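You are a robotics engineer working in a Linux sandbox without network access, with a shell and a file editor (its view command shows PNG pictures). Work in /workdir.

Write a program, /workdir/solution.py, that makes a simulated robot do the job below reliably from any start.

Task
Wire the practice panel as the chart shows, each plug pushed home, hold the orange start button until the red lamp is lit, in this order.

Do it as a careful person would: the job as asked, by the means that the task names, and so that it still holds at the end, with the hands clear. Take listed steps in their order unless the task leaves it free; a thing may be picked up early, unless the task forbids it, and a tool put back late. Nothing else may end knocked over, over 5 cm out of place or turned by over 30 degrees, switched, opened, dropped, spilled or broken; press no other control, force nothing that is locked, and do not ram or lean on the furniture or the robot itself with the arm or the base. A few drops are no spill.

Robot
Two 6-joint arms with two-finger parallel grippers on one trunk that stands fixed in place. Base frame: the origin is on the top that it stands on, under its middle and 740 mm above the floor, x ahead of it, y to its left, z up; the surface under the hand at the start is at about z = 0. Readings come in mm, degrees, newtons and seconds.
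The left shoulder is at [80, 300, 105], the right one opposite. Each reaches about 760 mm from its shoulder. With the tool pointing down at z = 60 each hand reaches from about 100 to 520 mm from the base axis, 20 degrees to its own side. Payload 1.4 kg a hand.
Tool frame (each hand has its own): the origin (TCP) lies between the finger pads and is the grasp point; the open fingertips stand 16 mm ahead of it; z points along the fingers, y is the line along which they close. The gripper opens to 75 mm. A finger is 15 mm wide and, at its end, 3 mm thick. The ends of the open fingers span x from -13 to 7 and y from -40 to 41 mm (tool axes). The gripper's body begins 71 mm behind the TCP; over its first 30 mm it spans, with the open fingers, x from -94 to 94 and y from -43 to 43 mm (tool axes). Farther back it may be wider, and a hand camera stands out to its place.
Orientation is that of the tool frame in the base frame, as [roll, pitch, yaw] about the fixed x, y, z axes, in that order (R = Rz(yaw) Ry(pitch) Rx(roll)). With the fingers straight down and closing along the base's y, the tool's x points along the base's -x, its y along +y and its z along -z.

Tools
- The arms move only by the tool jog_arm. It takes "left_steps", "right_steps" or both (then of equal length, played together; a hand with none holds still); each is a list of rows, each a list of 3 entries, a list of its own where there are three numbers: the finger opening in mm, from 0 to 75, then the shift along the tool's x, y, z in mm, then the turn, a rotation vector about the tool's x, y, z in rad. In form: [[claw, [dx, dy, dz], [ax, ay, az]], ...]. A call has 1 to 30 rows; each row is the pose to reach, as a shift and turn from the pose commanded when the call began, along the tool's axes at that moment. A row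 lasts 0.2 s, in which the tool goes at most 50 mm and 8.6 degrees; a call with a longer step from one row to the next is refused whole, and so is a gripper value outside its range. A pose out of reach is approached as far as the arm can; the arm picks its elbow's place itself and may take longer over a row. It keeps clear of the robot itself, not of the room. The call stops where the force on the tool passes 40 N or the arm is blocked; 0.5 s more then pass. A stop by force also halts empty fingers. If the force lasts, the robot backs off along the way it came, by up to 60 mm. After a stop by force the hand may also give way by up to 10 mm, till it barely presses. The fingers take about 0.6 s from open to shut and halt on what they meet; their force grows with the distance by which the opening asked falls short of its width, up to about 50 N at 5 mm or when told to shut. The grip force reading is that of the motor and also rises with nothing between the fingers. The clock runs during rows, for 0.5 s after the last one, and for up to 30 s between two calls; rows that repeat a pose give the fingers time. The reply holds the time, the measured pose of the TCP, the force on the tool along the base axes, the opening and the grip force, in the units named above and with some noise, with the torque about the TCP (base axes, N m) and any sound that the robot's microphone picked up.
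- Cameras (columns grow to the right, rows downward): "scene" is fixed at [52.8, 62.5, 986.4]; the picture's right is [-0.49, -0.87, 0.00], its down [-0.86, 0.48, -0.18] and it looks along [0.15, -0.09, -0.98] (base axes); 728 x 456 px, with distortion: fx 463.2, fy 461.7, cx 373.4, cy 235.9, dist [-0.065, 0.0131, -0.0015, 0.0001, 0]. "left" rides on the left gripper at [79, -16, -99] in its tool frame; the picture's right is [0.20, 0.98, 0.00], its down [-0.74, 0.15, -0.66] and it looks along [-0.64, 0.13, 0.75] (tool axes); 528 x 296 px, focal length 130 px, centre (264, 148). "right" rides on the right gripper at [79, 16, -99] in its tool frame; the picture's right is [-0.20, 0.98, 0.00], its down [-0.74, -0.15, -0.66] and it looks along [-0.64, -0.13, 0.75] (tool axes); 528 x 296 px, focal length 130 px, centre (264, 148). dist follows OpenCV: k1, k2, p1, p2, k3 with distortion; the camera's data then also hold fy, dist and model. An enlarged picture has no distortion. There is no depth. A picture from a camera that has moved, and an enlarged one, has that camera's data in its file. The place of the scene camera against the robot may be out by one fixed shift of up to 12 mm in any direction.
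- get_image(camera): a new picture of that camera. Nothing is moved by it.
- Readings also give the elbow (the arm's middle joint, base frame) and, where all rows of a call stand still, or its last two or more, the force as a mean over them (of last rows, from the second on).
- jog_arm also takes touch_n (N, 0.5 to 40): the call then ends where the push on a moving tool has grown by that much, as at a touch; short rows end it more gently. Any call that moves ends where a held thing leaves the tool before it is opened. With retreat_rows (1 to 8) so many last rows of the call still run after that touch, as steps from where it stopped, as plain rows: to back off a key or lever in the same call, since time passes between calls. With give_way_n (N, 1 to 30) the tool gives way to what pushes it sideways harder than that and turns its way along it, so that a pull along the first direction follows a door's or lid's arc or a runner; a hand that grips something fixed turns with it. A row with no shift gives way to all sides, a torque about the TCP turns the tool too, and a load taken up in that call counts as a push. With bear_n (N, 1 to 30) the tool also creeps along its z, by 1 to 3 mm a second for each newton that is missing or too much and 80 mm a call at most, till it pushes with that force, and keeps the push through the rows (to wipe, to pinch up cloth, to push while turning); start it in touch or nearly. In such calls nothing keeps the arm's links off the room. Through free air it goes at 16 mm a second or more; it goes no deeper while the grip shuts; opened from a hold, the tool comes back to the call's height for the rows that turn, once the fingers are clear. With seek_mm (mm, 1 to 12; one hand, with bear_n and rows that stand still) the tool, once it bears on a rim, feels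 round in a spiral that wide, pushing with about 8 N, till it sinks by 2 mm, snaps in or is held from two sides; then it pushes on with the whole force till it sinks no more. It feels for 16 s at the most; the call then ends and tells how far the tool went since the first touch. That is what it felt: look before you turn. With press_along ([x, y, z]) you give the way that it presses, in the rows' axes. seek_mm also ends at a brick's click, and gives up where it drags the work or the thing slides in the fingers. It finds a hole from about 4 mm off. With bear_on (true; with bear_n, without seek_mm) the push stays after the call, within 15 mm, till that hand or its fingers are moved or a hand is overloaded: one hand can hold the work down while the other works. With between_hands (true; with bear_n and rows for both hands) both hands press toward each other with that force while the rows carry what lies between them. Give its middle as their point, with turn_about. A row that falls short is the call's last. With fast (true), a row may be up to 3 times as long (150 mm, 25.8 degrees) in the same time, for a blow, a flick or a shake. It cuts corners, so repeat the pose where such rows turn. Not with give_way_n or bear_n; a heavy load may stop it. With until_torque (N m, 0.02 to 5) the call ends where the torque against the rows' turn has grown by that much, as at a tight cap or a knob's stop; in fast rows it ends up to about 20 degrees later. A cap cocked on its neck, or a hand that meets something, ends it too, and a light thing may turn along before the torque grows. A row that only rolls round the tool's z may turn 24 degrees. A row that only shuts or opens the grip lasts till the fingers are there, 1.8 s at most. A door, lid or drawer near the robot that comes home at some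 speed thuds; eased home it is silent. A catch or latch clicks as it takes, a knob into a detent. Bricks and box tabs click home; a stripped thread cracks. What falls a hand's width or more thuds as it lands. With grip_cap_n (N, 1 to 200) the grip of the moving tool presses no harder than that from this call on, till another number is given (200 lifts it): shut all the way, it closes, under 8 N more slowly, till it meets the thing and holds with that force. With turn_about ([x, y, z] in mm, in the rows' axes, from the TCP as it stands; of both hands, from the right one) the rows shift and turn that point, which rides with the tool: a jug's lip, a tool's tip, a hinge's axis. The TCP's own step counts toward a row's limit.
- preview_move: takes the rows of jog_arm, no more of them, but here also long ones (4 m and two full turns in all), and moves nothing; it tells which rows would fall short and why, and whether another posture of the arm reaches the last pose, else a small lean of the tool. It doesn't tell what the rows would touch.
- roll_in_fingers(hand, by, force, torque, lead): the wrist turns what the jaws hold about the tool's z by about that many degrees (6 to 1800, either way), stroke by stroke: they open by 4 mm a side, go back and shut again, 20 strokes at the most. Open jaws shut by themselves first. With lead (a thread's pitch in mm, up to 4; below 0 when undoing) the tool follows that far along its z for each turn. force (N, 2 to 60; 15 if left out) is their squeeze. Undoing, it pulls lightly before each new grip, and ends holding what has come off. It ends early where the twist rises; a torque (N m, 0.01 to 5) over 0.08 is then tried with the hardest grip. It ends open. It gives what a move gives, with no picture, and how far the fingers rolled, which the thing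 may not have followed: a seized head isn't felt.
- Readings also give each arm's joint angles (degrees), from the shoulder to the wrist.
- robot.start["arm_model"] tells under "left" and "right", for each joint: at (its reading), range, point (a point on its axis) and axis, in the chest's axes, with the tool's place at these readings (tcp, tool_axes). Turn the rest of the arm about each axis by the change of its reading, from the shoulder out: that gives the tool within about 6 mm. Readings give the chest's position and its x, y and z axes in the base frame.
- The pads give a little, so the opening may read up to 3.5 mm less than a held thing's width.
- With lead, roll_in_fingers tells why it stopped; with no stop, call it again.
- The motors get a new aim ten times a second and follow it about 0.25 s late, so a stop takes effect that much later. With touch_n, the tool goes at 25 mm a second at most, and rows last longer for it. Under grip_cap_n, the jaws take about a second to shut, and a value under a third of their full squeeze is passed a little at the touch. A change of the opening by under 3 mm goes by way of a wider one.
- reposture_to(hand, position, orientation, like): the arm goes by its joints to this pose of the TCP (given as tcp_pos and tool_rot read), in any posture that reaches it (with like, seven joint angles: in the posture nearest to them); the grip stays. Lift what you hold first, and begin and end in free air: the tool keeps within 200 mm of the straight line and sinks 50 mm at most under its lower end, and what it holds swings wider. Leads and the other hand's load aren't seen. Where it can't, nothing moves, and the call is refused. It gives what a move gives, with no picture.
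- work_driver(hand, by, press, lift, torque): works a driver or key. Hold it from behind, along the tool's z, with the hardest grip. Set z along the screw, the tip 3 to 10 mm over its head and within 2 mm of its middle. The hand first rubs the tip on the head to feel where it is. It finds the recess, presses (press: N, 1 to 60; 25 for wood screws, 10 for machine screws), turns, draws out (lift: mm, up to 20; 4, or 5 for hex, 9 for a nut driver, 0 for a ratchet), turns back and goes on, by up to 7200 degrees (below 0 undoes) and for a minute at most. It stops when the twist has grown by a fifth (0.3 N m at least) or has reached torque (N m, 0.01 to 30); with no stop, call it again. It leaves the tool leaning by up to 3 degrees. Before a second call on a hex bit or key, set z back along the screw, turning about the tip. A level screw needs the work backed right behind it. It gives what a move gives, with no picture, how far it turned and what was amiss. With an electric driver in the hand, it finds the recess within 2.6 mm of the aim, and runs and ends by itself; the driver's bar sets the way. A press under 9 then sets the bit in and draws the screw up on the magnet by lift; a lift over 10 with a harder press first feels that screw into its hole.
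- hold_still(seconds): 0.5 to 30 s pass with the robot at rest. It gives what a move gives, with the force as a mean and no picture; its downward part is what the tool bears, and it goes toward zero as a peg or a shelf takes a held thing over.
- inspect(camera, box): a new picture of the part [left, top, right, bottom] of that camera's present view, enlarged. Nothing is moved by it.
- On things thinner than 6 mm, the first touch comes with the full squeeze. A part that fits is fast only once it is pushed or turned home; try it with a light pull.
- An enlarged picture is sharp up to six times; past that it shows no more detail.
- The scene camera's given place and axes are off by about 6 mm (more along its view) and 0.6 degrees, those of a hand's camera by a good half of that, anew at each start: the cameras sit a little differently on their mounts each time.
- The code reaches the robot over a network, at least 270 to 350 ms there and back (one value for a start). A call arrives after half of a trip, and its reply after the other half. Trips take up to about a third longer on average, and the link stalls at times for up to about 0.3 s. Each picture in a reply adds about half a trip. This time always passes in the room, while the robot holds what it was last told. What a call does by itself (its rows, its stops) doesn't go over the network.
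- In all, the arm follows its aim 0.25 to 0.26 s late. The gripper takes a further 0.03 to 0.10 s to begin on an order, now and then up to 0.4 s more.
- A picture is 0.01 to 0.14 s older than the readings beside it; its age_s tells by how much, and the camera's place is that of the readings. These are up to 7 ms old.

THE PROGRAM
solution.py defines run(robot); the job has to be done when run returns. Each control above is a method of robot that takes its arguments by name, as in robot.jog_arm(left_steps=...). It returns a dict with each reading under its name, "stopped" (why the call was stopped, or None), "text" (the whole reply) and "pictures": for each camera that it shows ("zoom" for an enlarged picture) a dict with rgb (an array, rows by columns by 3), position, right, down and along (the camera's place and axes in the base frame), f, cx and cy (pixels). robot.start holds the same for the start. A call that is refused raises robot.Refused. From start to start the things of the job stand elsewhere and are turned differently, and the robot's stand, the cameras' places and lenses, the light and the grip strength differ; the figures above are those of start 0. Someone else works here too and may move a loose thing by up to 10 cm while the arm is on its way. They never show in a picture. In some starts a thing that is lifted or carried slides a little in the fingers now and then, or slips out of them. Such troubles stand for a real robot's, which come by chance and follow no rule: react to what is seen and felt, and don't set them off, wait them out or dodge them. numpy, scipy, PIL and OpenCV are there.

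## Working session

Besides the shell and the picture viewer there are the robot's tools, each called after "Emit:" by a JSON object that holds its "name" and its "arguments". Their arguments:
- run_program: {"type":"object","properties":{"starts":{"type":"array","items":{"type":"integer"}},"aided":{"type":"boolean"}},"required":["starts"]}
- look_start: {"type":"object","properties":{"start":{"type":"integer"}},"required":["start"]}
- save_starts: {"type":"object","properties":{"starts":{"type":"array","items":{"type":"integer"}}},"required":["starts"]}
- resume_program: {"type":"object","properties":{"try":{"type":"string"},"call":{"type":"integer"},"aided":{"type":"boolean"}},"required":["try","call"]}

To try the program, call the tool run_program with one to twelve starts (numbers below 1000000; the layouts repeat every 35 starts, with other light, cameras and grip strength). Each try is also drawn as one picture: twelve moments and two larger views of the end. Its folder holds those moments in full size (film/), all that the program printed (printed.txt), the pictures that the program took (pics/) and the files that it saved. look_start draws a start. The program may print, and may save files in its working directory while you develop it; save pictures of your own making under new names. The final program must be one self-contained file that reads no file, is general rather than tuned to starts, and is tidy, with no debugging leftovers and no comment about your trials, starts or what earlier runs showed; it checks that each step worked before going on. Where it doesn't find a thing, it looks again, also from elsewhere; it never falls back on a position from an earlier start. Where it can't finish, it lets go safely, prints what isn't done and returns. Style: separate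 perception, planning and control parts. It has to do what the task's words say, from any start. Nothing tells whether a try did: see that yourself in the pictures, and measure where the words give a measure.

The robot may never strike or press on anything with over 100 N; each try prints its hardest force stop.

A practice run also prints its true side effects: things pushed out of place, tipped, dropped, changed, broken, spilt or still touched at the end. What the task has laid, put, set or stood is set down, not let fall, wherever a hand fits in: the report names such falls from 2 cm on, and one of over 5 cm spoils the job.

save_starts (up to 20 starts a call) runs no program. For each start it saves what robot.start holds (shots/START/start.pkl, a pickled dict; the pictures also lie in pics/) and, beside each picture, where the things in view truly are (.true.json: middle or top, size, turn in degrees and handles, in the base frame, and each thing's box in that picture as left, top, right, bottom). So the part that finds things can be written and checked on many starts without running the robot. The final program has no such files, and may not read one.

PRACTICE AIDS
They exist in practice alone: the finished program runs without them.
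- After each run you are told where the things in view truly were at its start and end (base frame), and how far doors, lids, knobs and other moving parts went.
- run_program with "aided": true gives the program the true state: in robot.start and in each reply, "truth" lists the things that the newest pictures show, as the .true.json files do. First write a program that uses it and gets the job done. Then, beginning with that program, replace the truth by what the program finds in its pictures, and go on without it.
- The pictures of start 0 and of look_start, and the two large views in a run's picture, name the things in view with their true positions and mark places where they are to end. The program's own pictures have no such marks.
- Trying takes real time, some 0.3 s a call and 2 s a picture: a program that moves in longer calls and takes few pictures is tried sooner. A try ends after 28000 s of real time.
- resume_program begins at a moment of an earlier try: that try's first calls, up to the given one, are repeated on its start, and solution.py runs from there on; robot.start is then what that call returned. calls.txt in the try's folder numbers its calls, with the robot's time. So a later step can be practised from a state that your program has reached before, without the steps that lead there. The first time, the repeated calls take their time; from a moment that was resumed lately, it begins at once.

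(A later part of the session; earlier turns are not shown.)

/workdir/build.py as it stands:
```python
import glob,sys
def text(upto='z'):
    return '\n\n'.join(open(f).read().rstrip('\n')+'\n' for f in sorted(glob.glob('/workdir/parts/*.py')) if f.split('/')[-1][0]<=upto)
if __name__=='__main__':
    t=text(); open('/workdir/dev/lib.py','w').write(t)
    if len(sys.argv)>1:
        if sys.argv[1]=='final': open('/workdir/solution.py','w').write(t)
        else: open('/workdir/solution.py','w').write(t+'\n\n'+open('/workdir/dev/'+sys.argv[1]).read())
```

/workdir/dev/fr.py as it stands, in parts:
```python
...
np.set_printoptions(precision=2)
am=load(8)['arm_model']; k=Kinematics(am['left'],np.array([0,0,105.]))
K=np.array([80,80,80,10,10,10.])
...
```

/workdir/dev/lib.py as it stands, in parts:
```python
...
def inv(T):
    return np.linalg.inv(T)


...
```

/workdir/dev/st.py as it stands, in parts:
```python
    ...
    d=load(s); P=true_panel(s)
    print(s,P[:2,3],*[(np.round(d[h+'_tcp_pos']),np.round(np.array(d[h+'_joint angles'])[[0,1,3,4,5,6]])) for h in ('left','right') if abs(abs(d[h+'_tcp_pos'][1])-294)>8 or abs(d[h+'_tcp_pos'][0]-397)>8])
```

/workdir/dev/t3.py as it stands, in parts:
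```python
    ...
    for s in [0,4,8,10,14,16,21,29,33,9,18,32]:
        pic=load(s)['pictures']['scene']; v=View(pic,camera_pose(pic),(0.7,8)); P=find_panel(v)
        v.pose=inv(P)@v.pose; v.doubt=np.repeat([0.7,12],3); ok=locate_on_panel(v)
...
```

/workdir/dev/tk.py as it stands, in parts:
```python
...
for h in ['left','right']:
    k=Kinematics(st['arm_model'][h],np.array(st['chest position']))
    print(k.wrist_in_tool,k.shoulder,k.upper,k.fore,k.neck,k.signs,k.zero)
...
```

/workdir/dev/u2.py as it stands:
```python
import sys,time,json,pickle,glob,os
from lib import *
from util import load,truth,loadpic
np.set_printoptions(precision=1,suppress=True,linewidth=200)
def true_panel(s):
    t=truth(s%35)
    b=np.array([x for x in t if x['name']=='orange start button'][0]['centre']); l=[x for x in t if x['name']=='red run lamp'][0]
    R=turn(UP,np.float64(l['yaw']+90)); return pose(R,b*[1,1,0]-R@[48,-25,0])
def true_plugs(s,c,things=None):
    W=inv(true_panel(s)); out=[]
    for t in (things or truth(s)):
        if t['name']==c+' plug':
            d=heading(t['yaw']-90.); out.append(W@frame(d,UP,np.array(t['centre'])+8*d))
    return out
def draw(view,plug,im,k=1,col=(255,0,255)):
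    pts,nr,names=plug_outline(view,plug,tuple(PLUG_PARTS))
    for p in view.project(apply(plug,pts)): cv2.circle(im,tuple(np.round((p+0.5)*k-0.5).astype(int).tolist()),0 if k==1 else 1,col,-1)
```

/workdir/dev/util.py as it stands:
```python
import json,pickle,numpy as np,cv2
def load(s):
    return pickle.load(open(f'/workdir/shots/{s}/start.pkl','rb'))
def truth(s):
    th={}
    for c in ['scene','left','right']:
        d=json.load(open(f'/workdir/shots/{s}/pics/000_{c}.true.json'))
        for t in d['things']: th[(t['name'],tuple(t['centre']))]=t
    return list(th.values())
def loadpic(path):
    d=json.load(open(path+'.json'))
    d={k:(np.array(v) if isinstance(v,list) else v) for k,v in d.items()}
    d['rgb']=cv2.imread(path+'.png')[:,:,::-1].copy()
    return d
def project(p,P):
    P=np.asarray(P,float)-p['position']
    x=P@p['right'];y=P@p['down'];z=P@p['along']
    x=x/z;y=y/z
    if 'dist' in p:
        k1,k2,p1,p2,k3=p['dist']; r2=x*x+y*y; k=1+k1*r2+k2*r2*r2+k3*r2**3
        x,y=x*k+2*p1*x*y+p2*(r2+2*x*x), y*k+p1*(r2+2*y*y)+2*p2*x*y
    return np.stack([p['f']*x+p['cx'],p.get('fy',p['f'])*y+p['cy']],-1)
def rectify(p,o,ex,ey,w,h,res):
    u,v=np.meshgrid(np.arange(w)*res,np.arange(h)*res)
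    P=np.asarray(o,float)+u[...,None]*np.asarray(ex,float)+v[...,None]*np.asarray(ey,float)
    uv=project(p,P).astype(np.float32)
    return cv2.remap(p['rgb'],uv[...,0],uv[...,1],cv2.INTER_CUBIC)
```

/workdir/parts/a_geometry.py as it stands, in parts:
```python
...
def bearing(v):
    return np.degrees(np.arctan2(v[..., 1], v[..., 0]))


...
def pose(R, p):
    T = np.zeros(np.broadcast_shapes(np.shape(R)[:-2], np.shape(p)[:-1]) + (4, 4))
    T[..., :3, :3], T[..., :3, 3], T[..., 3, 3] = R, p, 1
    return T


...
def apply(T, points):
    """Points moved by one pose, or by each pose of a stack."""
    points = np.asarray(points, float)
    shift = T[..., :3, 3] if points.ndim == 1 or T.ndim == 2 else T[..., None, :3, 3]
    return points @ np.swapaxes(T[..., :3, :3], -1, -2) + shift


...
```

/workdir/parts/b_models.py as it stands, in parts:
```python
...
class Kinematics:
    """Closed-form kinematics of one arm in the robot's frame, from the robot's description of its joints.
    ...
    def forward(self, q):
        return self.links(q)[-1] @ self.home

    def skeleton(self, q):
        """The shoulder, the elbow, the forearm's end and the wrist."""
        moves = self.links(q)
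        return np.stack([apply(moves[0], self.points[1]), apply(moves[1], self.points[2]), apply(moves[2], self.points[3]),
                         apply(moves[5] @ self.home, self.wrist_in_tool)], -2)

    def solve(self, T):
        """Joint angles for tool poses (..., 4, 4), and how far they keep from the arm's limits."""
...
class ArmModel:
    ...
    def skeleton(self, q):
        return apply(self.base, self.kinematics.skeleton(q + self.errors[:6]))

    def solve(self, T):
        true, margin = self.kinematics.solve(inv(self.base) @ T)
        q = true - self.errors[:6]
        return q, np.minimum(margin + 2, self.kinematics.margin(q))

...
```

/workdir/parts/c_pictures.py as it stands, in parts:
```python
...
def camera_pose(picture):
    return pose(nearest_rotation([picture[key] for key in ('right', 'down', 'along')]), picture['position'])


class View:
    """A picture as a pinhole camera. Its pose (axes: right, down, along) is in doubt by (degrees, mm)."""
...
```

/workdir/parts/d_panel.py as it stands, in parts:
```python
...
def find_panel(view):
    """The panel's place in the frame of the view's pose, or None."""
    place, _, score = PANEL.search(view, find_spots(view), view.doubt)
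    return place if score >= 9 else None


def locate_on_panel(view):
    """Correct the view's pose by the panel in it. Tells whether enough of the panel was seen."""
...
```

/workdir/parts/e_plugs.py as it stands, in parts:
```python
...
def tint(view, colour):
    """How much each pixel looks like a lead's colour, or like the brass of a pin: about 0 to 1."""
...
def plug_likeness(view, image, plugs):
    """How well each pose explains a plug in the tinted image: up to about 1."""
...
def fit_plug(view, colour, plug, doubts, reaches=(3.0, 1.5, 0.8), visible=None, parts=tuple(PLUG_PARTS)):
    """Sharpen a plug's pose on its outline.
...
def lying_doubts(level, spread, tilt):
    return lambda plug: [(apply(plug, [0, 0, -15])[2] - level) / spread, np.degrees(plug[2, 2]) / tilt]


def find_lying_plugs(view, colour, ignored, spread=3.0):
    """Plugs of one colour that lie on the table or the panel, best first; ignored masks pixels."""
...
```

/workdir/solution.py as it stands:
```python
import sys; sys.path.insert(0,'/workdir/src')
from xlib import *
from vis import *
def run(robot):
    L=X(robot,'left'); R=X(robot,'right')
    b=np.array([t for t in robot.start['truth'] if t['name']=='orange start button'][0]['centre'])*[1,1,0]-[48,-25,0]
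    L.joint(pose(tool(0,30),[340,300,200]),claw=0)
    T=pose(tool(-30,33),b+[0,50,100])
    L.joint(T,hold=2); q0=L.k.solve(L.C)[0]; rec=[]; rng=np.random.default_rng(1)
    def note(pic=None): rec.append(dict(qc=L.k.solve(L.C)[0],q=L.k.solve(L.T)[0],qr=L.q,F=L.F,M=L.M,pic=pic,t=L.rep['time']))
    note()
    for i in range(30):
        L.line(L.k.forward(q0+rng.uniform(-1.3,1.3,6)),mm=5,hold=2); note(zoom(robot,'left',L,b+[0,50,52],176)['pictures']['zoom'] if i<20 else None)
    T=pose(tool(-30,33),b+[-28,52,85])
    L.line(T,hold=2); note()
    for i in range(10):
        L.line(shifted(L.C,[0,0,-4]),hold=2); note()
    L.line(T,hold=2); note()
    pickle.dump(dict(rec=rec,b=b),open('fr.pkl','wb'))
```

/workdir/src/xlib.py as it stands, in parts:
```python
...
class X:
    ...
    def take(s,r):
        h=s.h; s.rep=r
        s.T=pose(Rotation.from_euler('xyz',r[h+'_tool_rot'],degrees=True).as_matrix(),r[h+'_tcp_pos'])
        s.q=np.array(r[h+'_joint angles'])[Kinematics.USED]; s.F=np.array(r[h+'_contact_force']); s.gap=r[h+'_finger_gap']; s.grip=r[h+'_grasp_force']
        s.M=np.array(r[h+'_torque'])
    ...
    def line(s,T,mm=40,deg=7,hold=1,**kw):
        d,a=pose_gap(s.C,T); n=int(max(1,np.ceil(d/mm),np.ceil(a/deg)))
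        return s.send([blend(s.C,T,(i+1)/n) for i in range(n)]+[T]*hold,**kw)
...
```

View /workdir/start0/pics/000_scene.png

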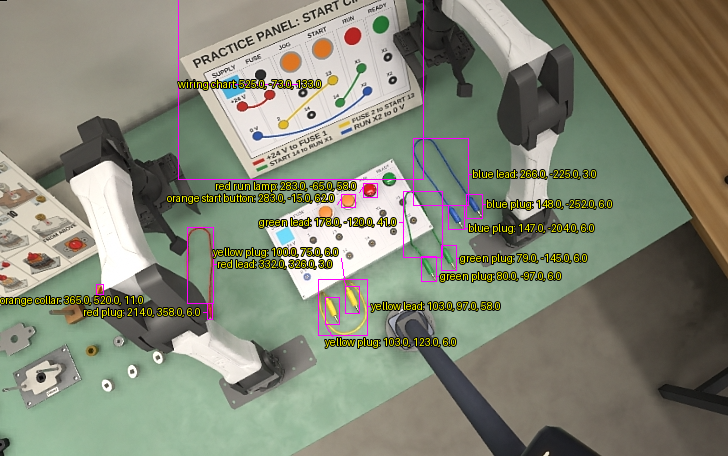

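```bash
cd /workdir && python build.py && cd dev && cat > t4.py <<'E'
from u2 import *
import util
st=load(6); K={h:Kinematics(st['arm_model'][h],np.array(st['chest position'] if 'chest position' in st else [0,0,105.])) for h in ('left','right')}
print([k for k in st.keys()])
for s in (0,9,13,23):
    st=load(s)
    for h in K:
        k=Kinematics(st['arm_model'][h],np.array([0,0,105.]))
        T=pose(Rotation.from_euler('xyz',st[h+'_tool_rot'],degrees=True).as_matrix(),st[h+'_tcp_pos'])
        q,m=k.solve(T); print(s,h,q,np.array(st[h+'_joint angles'])[k.USED],m,np.abs(k.forward(q)-T).max().round(3))
k=K['left']; print(k.foot,k.shoulder,k.upper,k.fore,k.neck,k.wrist_in_tool,k.limits.tolist(),k.signs,k.zero)
rng=np.random.default_rng(0); Q=rng.uniform([-90,-30,20,-80,20,-110],[90,90,150,80,160,110],(2000,6)); T=k.forward(Q); q,m=k.solve(T); e=np.abs(q-Q).max(1); print((e<0.3).mean(),np.percentile(e,[50,90]), np.abs(k.forward(q)-T)[e<5].max())
print(k.skeleton(Q[:1]))
ims=[]
for s in (0,23):
    p=load(s)['pictures']['scene']; P=true_panel(s)
    im=util.rectify(p,apply(P,[500,850,0]),P[:3,:3]@[0,-1,0],P[:3,:3]@[-1,0,0],850,550,2.0).copy()
    for y in range(-800,801,100): cv2.line(im,((850-y)//2,0),((850-y)//2,550),(255,255,255) if y else (255,0,0),1); cv2.putText(im,str(y),((850-y)//2,12),0,0.4,(255,255,0))
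    for x in range(-500,501,100): cv2.line(im,(0,(500-x)//2),(850,(500-x)//2),(255,255,255) if x else (255,0,0),1); cv2.putText(im,str(x),(0,(500-x)//2),0,0.4,(255,255,0))
    ims.append(im); print(inv(P)[:3,3],bearing(inv(P)[:3,0]))
cv2.imwrite('v.png',np.vstack(ims)[:,:,::-1])
E
python t4.py
```

```text
['stopped', 'text', 'time', 'left_tcp_pos', 'left_tool_rot', 'left_contact_force', 'left_torque', 'left_finger_gap', 'left_grasp_force', 'left_joint angles', 'left_elbow', 'right_tcp_pos', 'right_tool_rot', 'right_contact_force', 'right_torque', 'right_finger_gap', 'right_grasp_force', 'right_joint angles', 'right_elbow', 'chest position', 'chest axes', 'pictures', 'arm_model']
0 left [ 0.6 25.1 76.2 79.4 89.3  0.6] [ 0.5 25.  76.2 79.4 89.3  0.6] 8.612894926443829 0.0
0 right [ 0.6 26.  73.8 81.6 89.3  0.6] [ 0.6 26.1 73.7 81.6 89.2  0.6] 6.383454414215564 0.0
9 left [-49.3   4.1 102.8  73.4  89.9 -49.2] [-49.3   4.  102.8  73.3  89.9 -49.2] 14.624992558682095 0.0
9 right [ 0.5 26.2 73.4 81.7 89.4  0.7] [ 0.5 26.1 73.5 81.6 89.4  0.7] 6.320663259821032 0.0
13 left [-51.7   3.5 103.8  73.4  90.4 -51.7] [-51.7   3.5 103.8  73.3  90.4 -51.7] 14.636564032792364 0.0
13 right [ 0.4 25.9 74.  81.2 89.4  0.6] [ 0.5 26.  74.  81.2 89.4  0.6] 6.844491506580724 0.0
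23 left [ 0.5 25.2 75.  80.9 89.4  0.7] [ 0.4 25.2 74.9 80.9 89.4  0.6] 7.136881171433913 0.0
23 right [ 11.2   4.4 100.   76.3  89.5  10.9] [ 11.2   4.4 100.   76.3  89.4  10.9] 11.724978265265165 0.0
[ 59.9 300.1   0. ] [ 20.  104.9] 264.0333689865242 252.2793851664035 73.96989343517676 [ -44.1   -0.  -166.3] [[-148.0, 173.0], [-88.0, 118.0], [2.0, 175.0], [-88.0, 88.0], [2.0, 178.0], [-118.0, 118.0]] [-1.  1.  1.  1.  1. -1.] [ -0.    0.   13.8 -13.8  90.    0. ]
0.933 [0. 0.] 0.05905490016436943
[[[ 78.1 291.7 104.9]
  [ 88.  287.2 368.7]
  [143.2 261.8 613.6]
  [ 91.9 285.4 661.4]]]
[-235.  -10.    0.] 0.0
[ -84.9 -409.7    0. ] 45.0
```

View /workdir/dev/v.png

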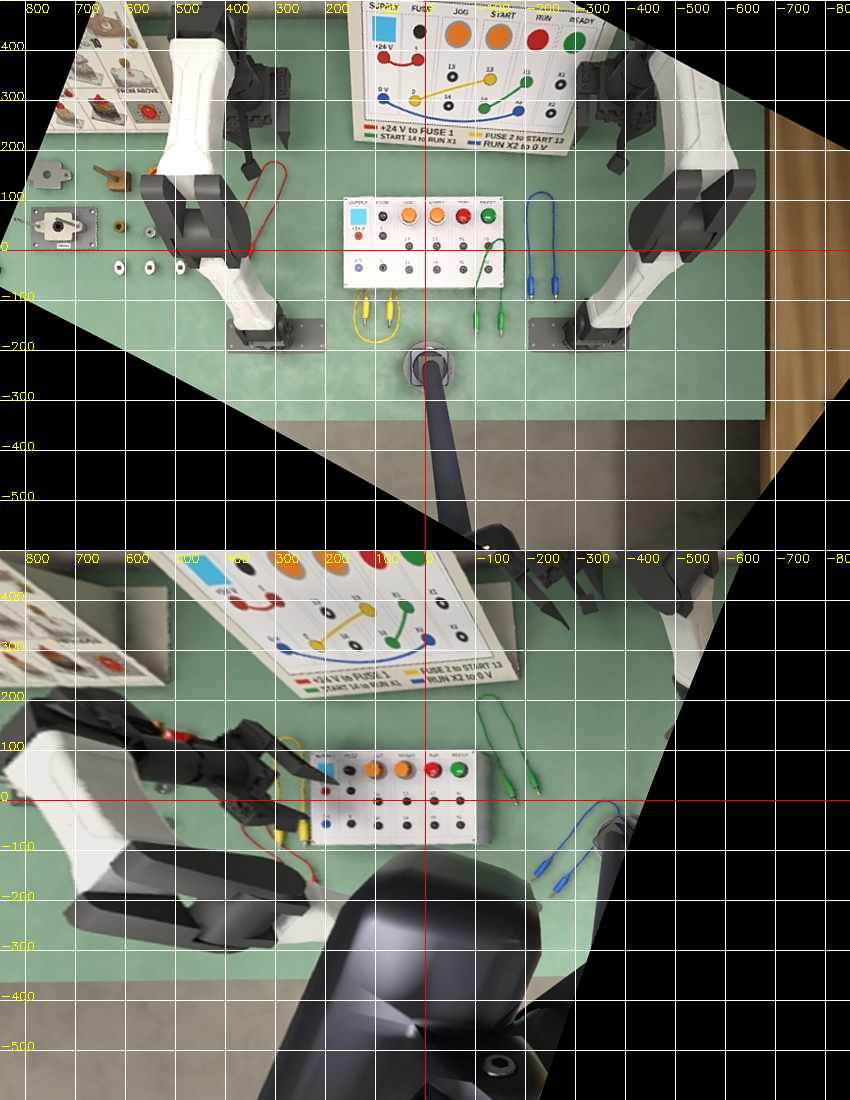

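```bash
cd /workdir/dev && cat > t5.py <<'E'
from u2 import *
ims=[]
for s in (9,13,23,6):
    st=load(s); print(s,inv(true_panel(s))[:3,3],st['pictures']['scene']['position'])
    a=cv2.resize(st['pictures']['scene']['rgb'],(473,296)); ims.append(np.hstack([a,st['pictures']['left']['rgb'][::-1,::-1],st['pictures']['right']['rgb'][::-1,::-1]]))
cv2.imwrite('v.png',np.vstack(ims)[:,:,::-1])
for s in range(35): print(s,inv(true_panel(s))[:2,3].round().tolist(),np.round(load(s)['pictures']['scene']['position']).tolist(),end='; ')
E
python t5.py
```

```text
9 [-285. -110.    0.] [ 17.2 -18.1 990.6]
13 [-235. -110.    0.] [-24.   27.1 998.4]
23 [ -84.9 -409.7    0. ] [-158.3  -86.1  813.8]
6 [-285.  -10.    0.] [ 31.2  -8.5 973.8]
0 [-235.0, -10.0] [53.0, 62.0, 986.0]; 1 [-285.0, -110.0] [-152.0, 233.0, 1312.0]; 2 [-285.0, 90.0] [-611.0, -626.0, 636.0]; 3 [-285.0, 90.0] [19.0, -74.0, 1004.0]; 4 [-285.0, -10.0] [49.0, 66.0, 950.0]; 5 [-285.0, -10.0] [-289.0, 420.0, 600.0]; 6 [-285.0, -10.0] [31.0, -8.0, 974.0]; 7 [-285.0, 40.0] [-179.0, -213.0, 1279.0]; 8 [-285.0, -10.0] [-12.0, -86.0, 933.0]; 9 [-285.0, -110.0] [17.0, -18.0, 991.0]; 10 [-285.0, -10.0] [55.0, 51.0, 1014.0]; 11 [-285.0, -10.0] [43.0, -24.0, 984.0]; 12 [-285.0, -10.0] [-326.0, 542.0, 1060.0]; 13 [-235.0, -110.0] [-24.0, 27.0, 998.0]; 14 [-235.0, -60.0] [-104.0, 77.0, 1330.0]; 15 [-285.0, -10.0] [39.0, 23.0, 1016.0]; 16 [-285.0, -60.0] [29.0, 168.0, 991.0]; 17 [-285.0, -60.0] [47.0, 156.0, 1015.0]; 18 [-285.0, -10.0] [-3.0, -36.0, 963.0]; 19 [-285.0, 40.0] [-120.0, 292.0, 886.0]; 20 [-285.0, 90.0] [74.0, -48.0, 1005.0]; 21 [-285.0, -10.0] [60.0, -211.0, 1025.0]; 22 [-285.0, 90.0] [-141.0, 415.0, 734.0]; 23 [-85.0, -410.0] [-158.0, -86.0, 814.0]; 24 [-285.0, 90.0] [86.0, 4.0, 998.0]; 25 [-285.0, 90.0] [-25.0, 401.0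, 858.0]; 26 [-285.0, 90.0] [94.0, 126.0, 953.0]; 27 [-285.0, 90.0] [66.0, 36.0, 980.0]; 28 [-285.0, -10.0] [54.0, 62.0, 1008.0]; 29 [-285.0, -10.0] [-291.0, -608.0, 1018.0]; 30 [-285.0, -210.0] [-145.0, -443.0, 759.0]; 31 [-235.0, -110.0] [-66.0, 32.0, 976.0]; 32 [-285.0, -10.0] [-209.0, -454.0, 668.0]; 33 [-285.0, -10.0] [32.0, -50.0, 942.0]; 34 [-285.0, -10.0] [22.0, -24.0, 1000.0]; 
```

View /workdir/dev/v.png

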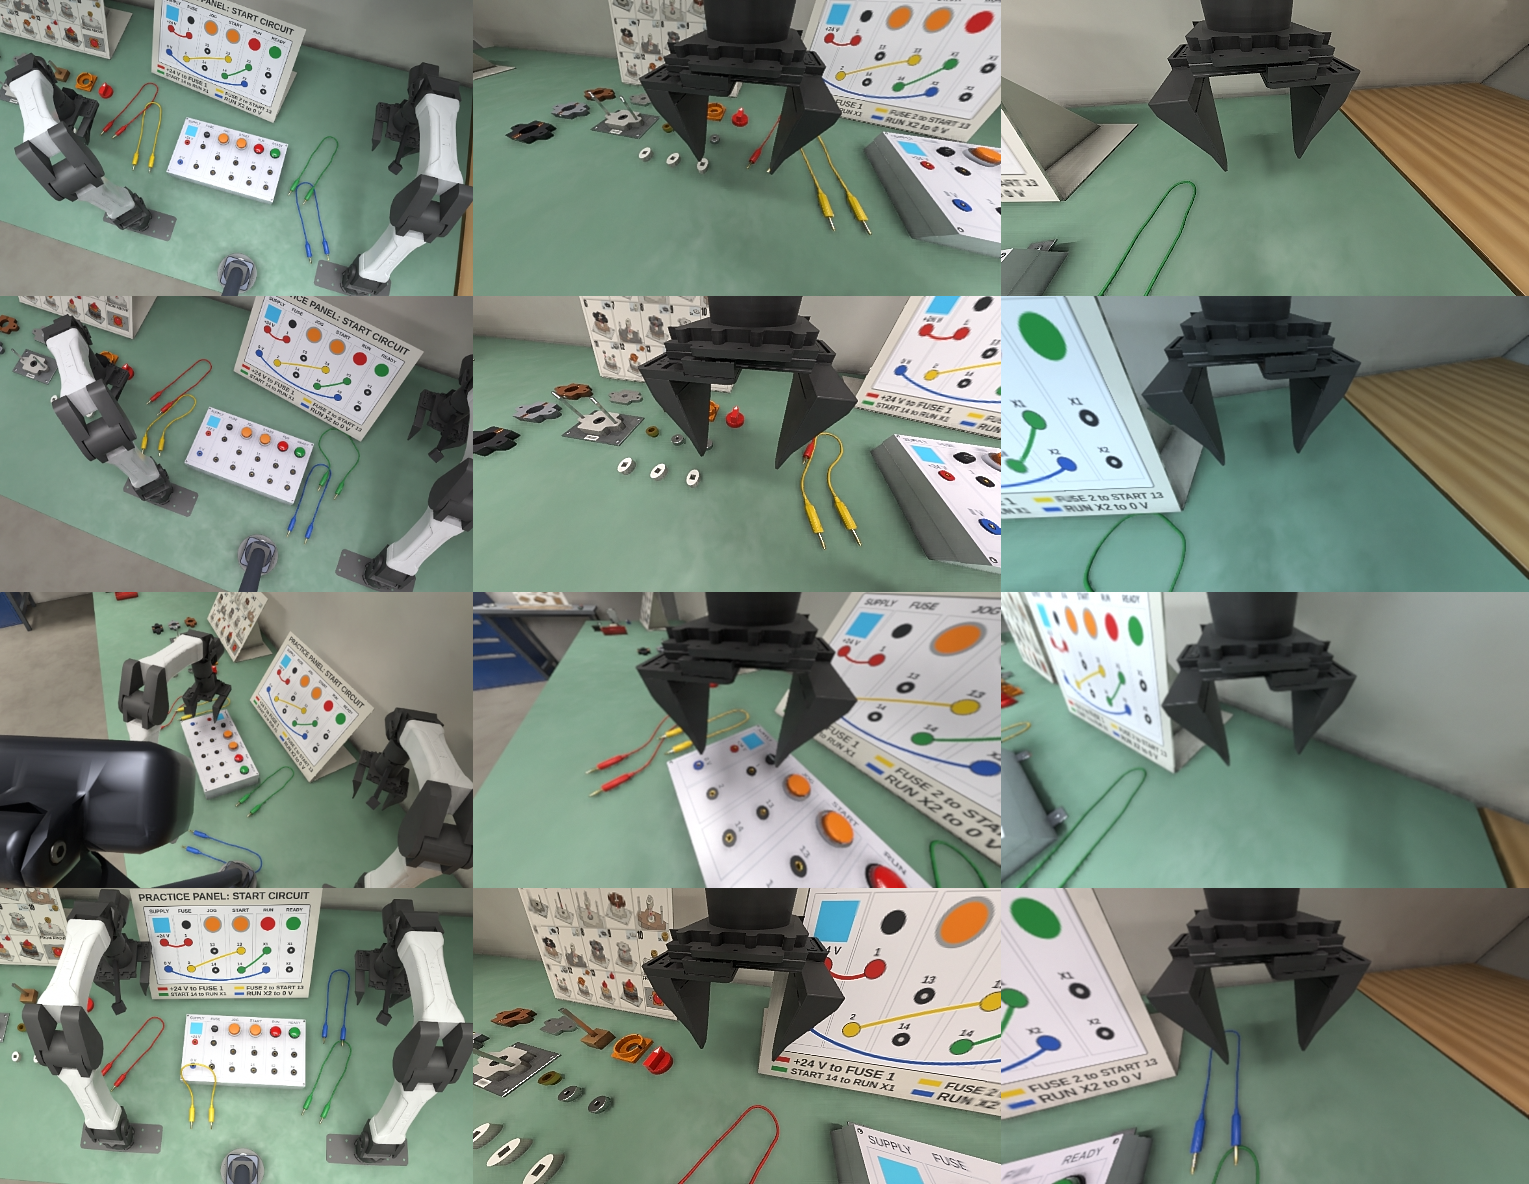

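```bash
cd /workdir/dev && cat > t6.py <<'E'
from u2 import *
ims=[]
for s in (0,4,9,10,16,18):
    pic=load(s)['pictures']['scene']; v=View(pic,camera_pose(pic),(0.7,8)); P=find_panel(v)
    v.pose=inv(P)@v.pose; v.doubt=np.repeat([0.7,12],3); ok=locate_on_panel(v)
    im=tint(v,'yellow'); T=true_plugs(s,'yellow')
    print(s,(im>0.45).sum(),plug_likeness(v,im,np.array(T)),[round(fit_plug(v,'yellow',t,lying_doubts(6,3,2)).body,2) for t in T],[(g.pose[:2,3].round(),round(g.body,2)) for g in find_lying_plugs(v,'yellow',np.zeros(im.shape,bool))])
    ims.append(cv2.resize((im*255).astype(np.uint8),(485,304)))
cv2.imwrite('v.png',np.vstack([np.hstack(ims[:3]),np.hstack(ims[3:])]))
E
python t6.py
```

```text
0 1987 [0.6 0.6] [np.float64(0.28), np.float64(0.25)] []
4 2148 [0.8 0.8] [np.float64(0.24), np.float64(0.29)] []
9 1847 [0.9 0.9] [np.float64(0.49), np.float64(0.54)] [(array([-81., 261.]), np.float64(0.54)), (array([-75., 213.]), np.float64(0.49))]
10 1699 [0.8 0.9] [np.float64(0.27), np.float64(0.22)] []
16 1755 [0.7 0.6] [np.float64(0.35), np.float64(0.37)] []
18 1578 [0.9 0.9] [np.float64(0.52), np.float64(0.6)] [(array([-24., 193.]), np.float64(0.6)), (array([-30., 241.]), np.float64(0.51))]
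```

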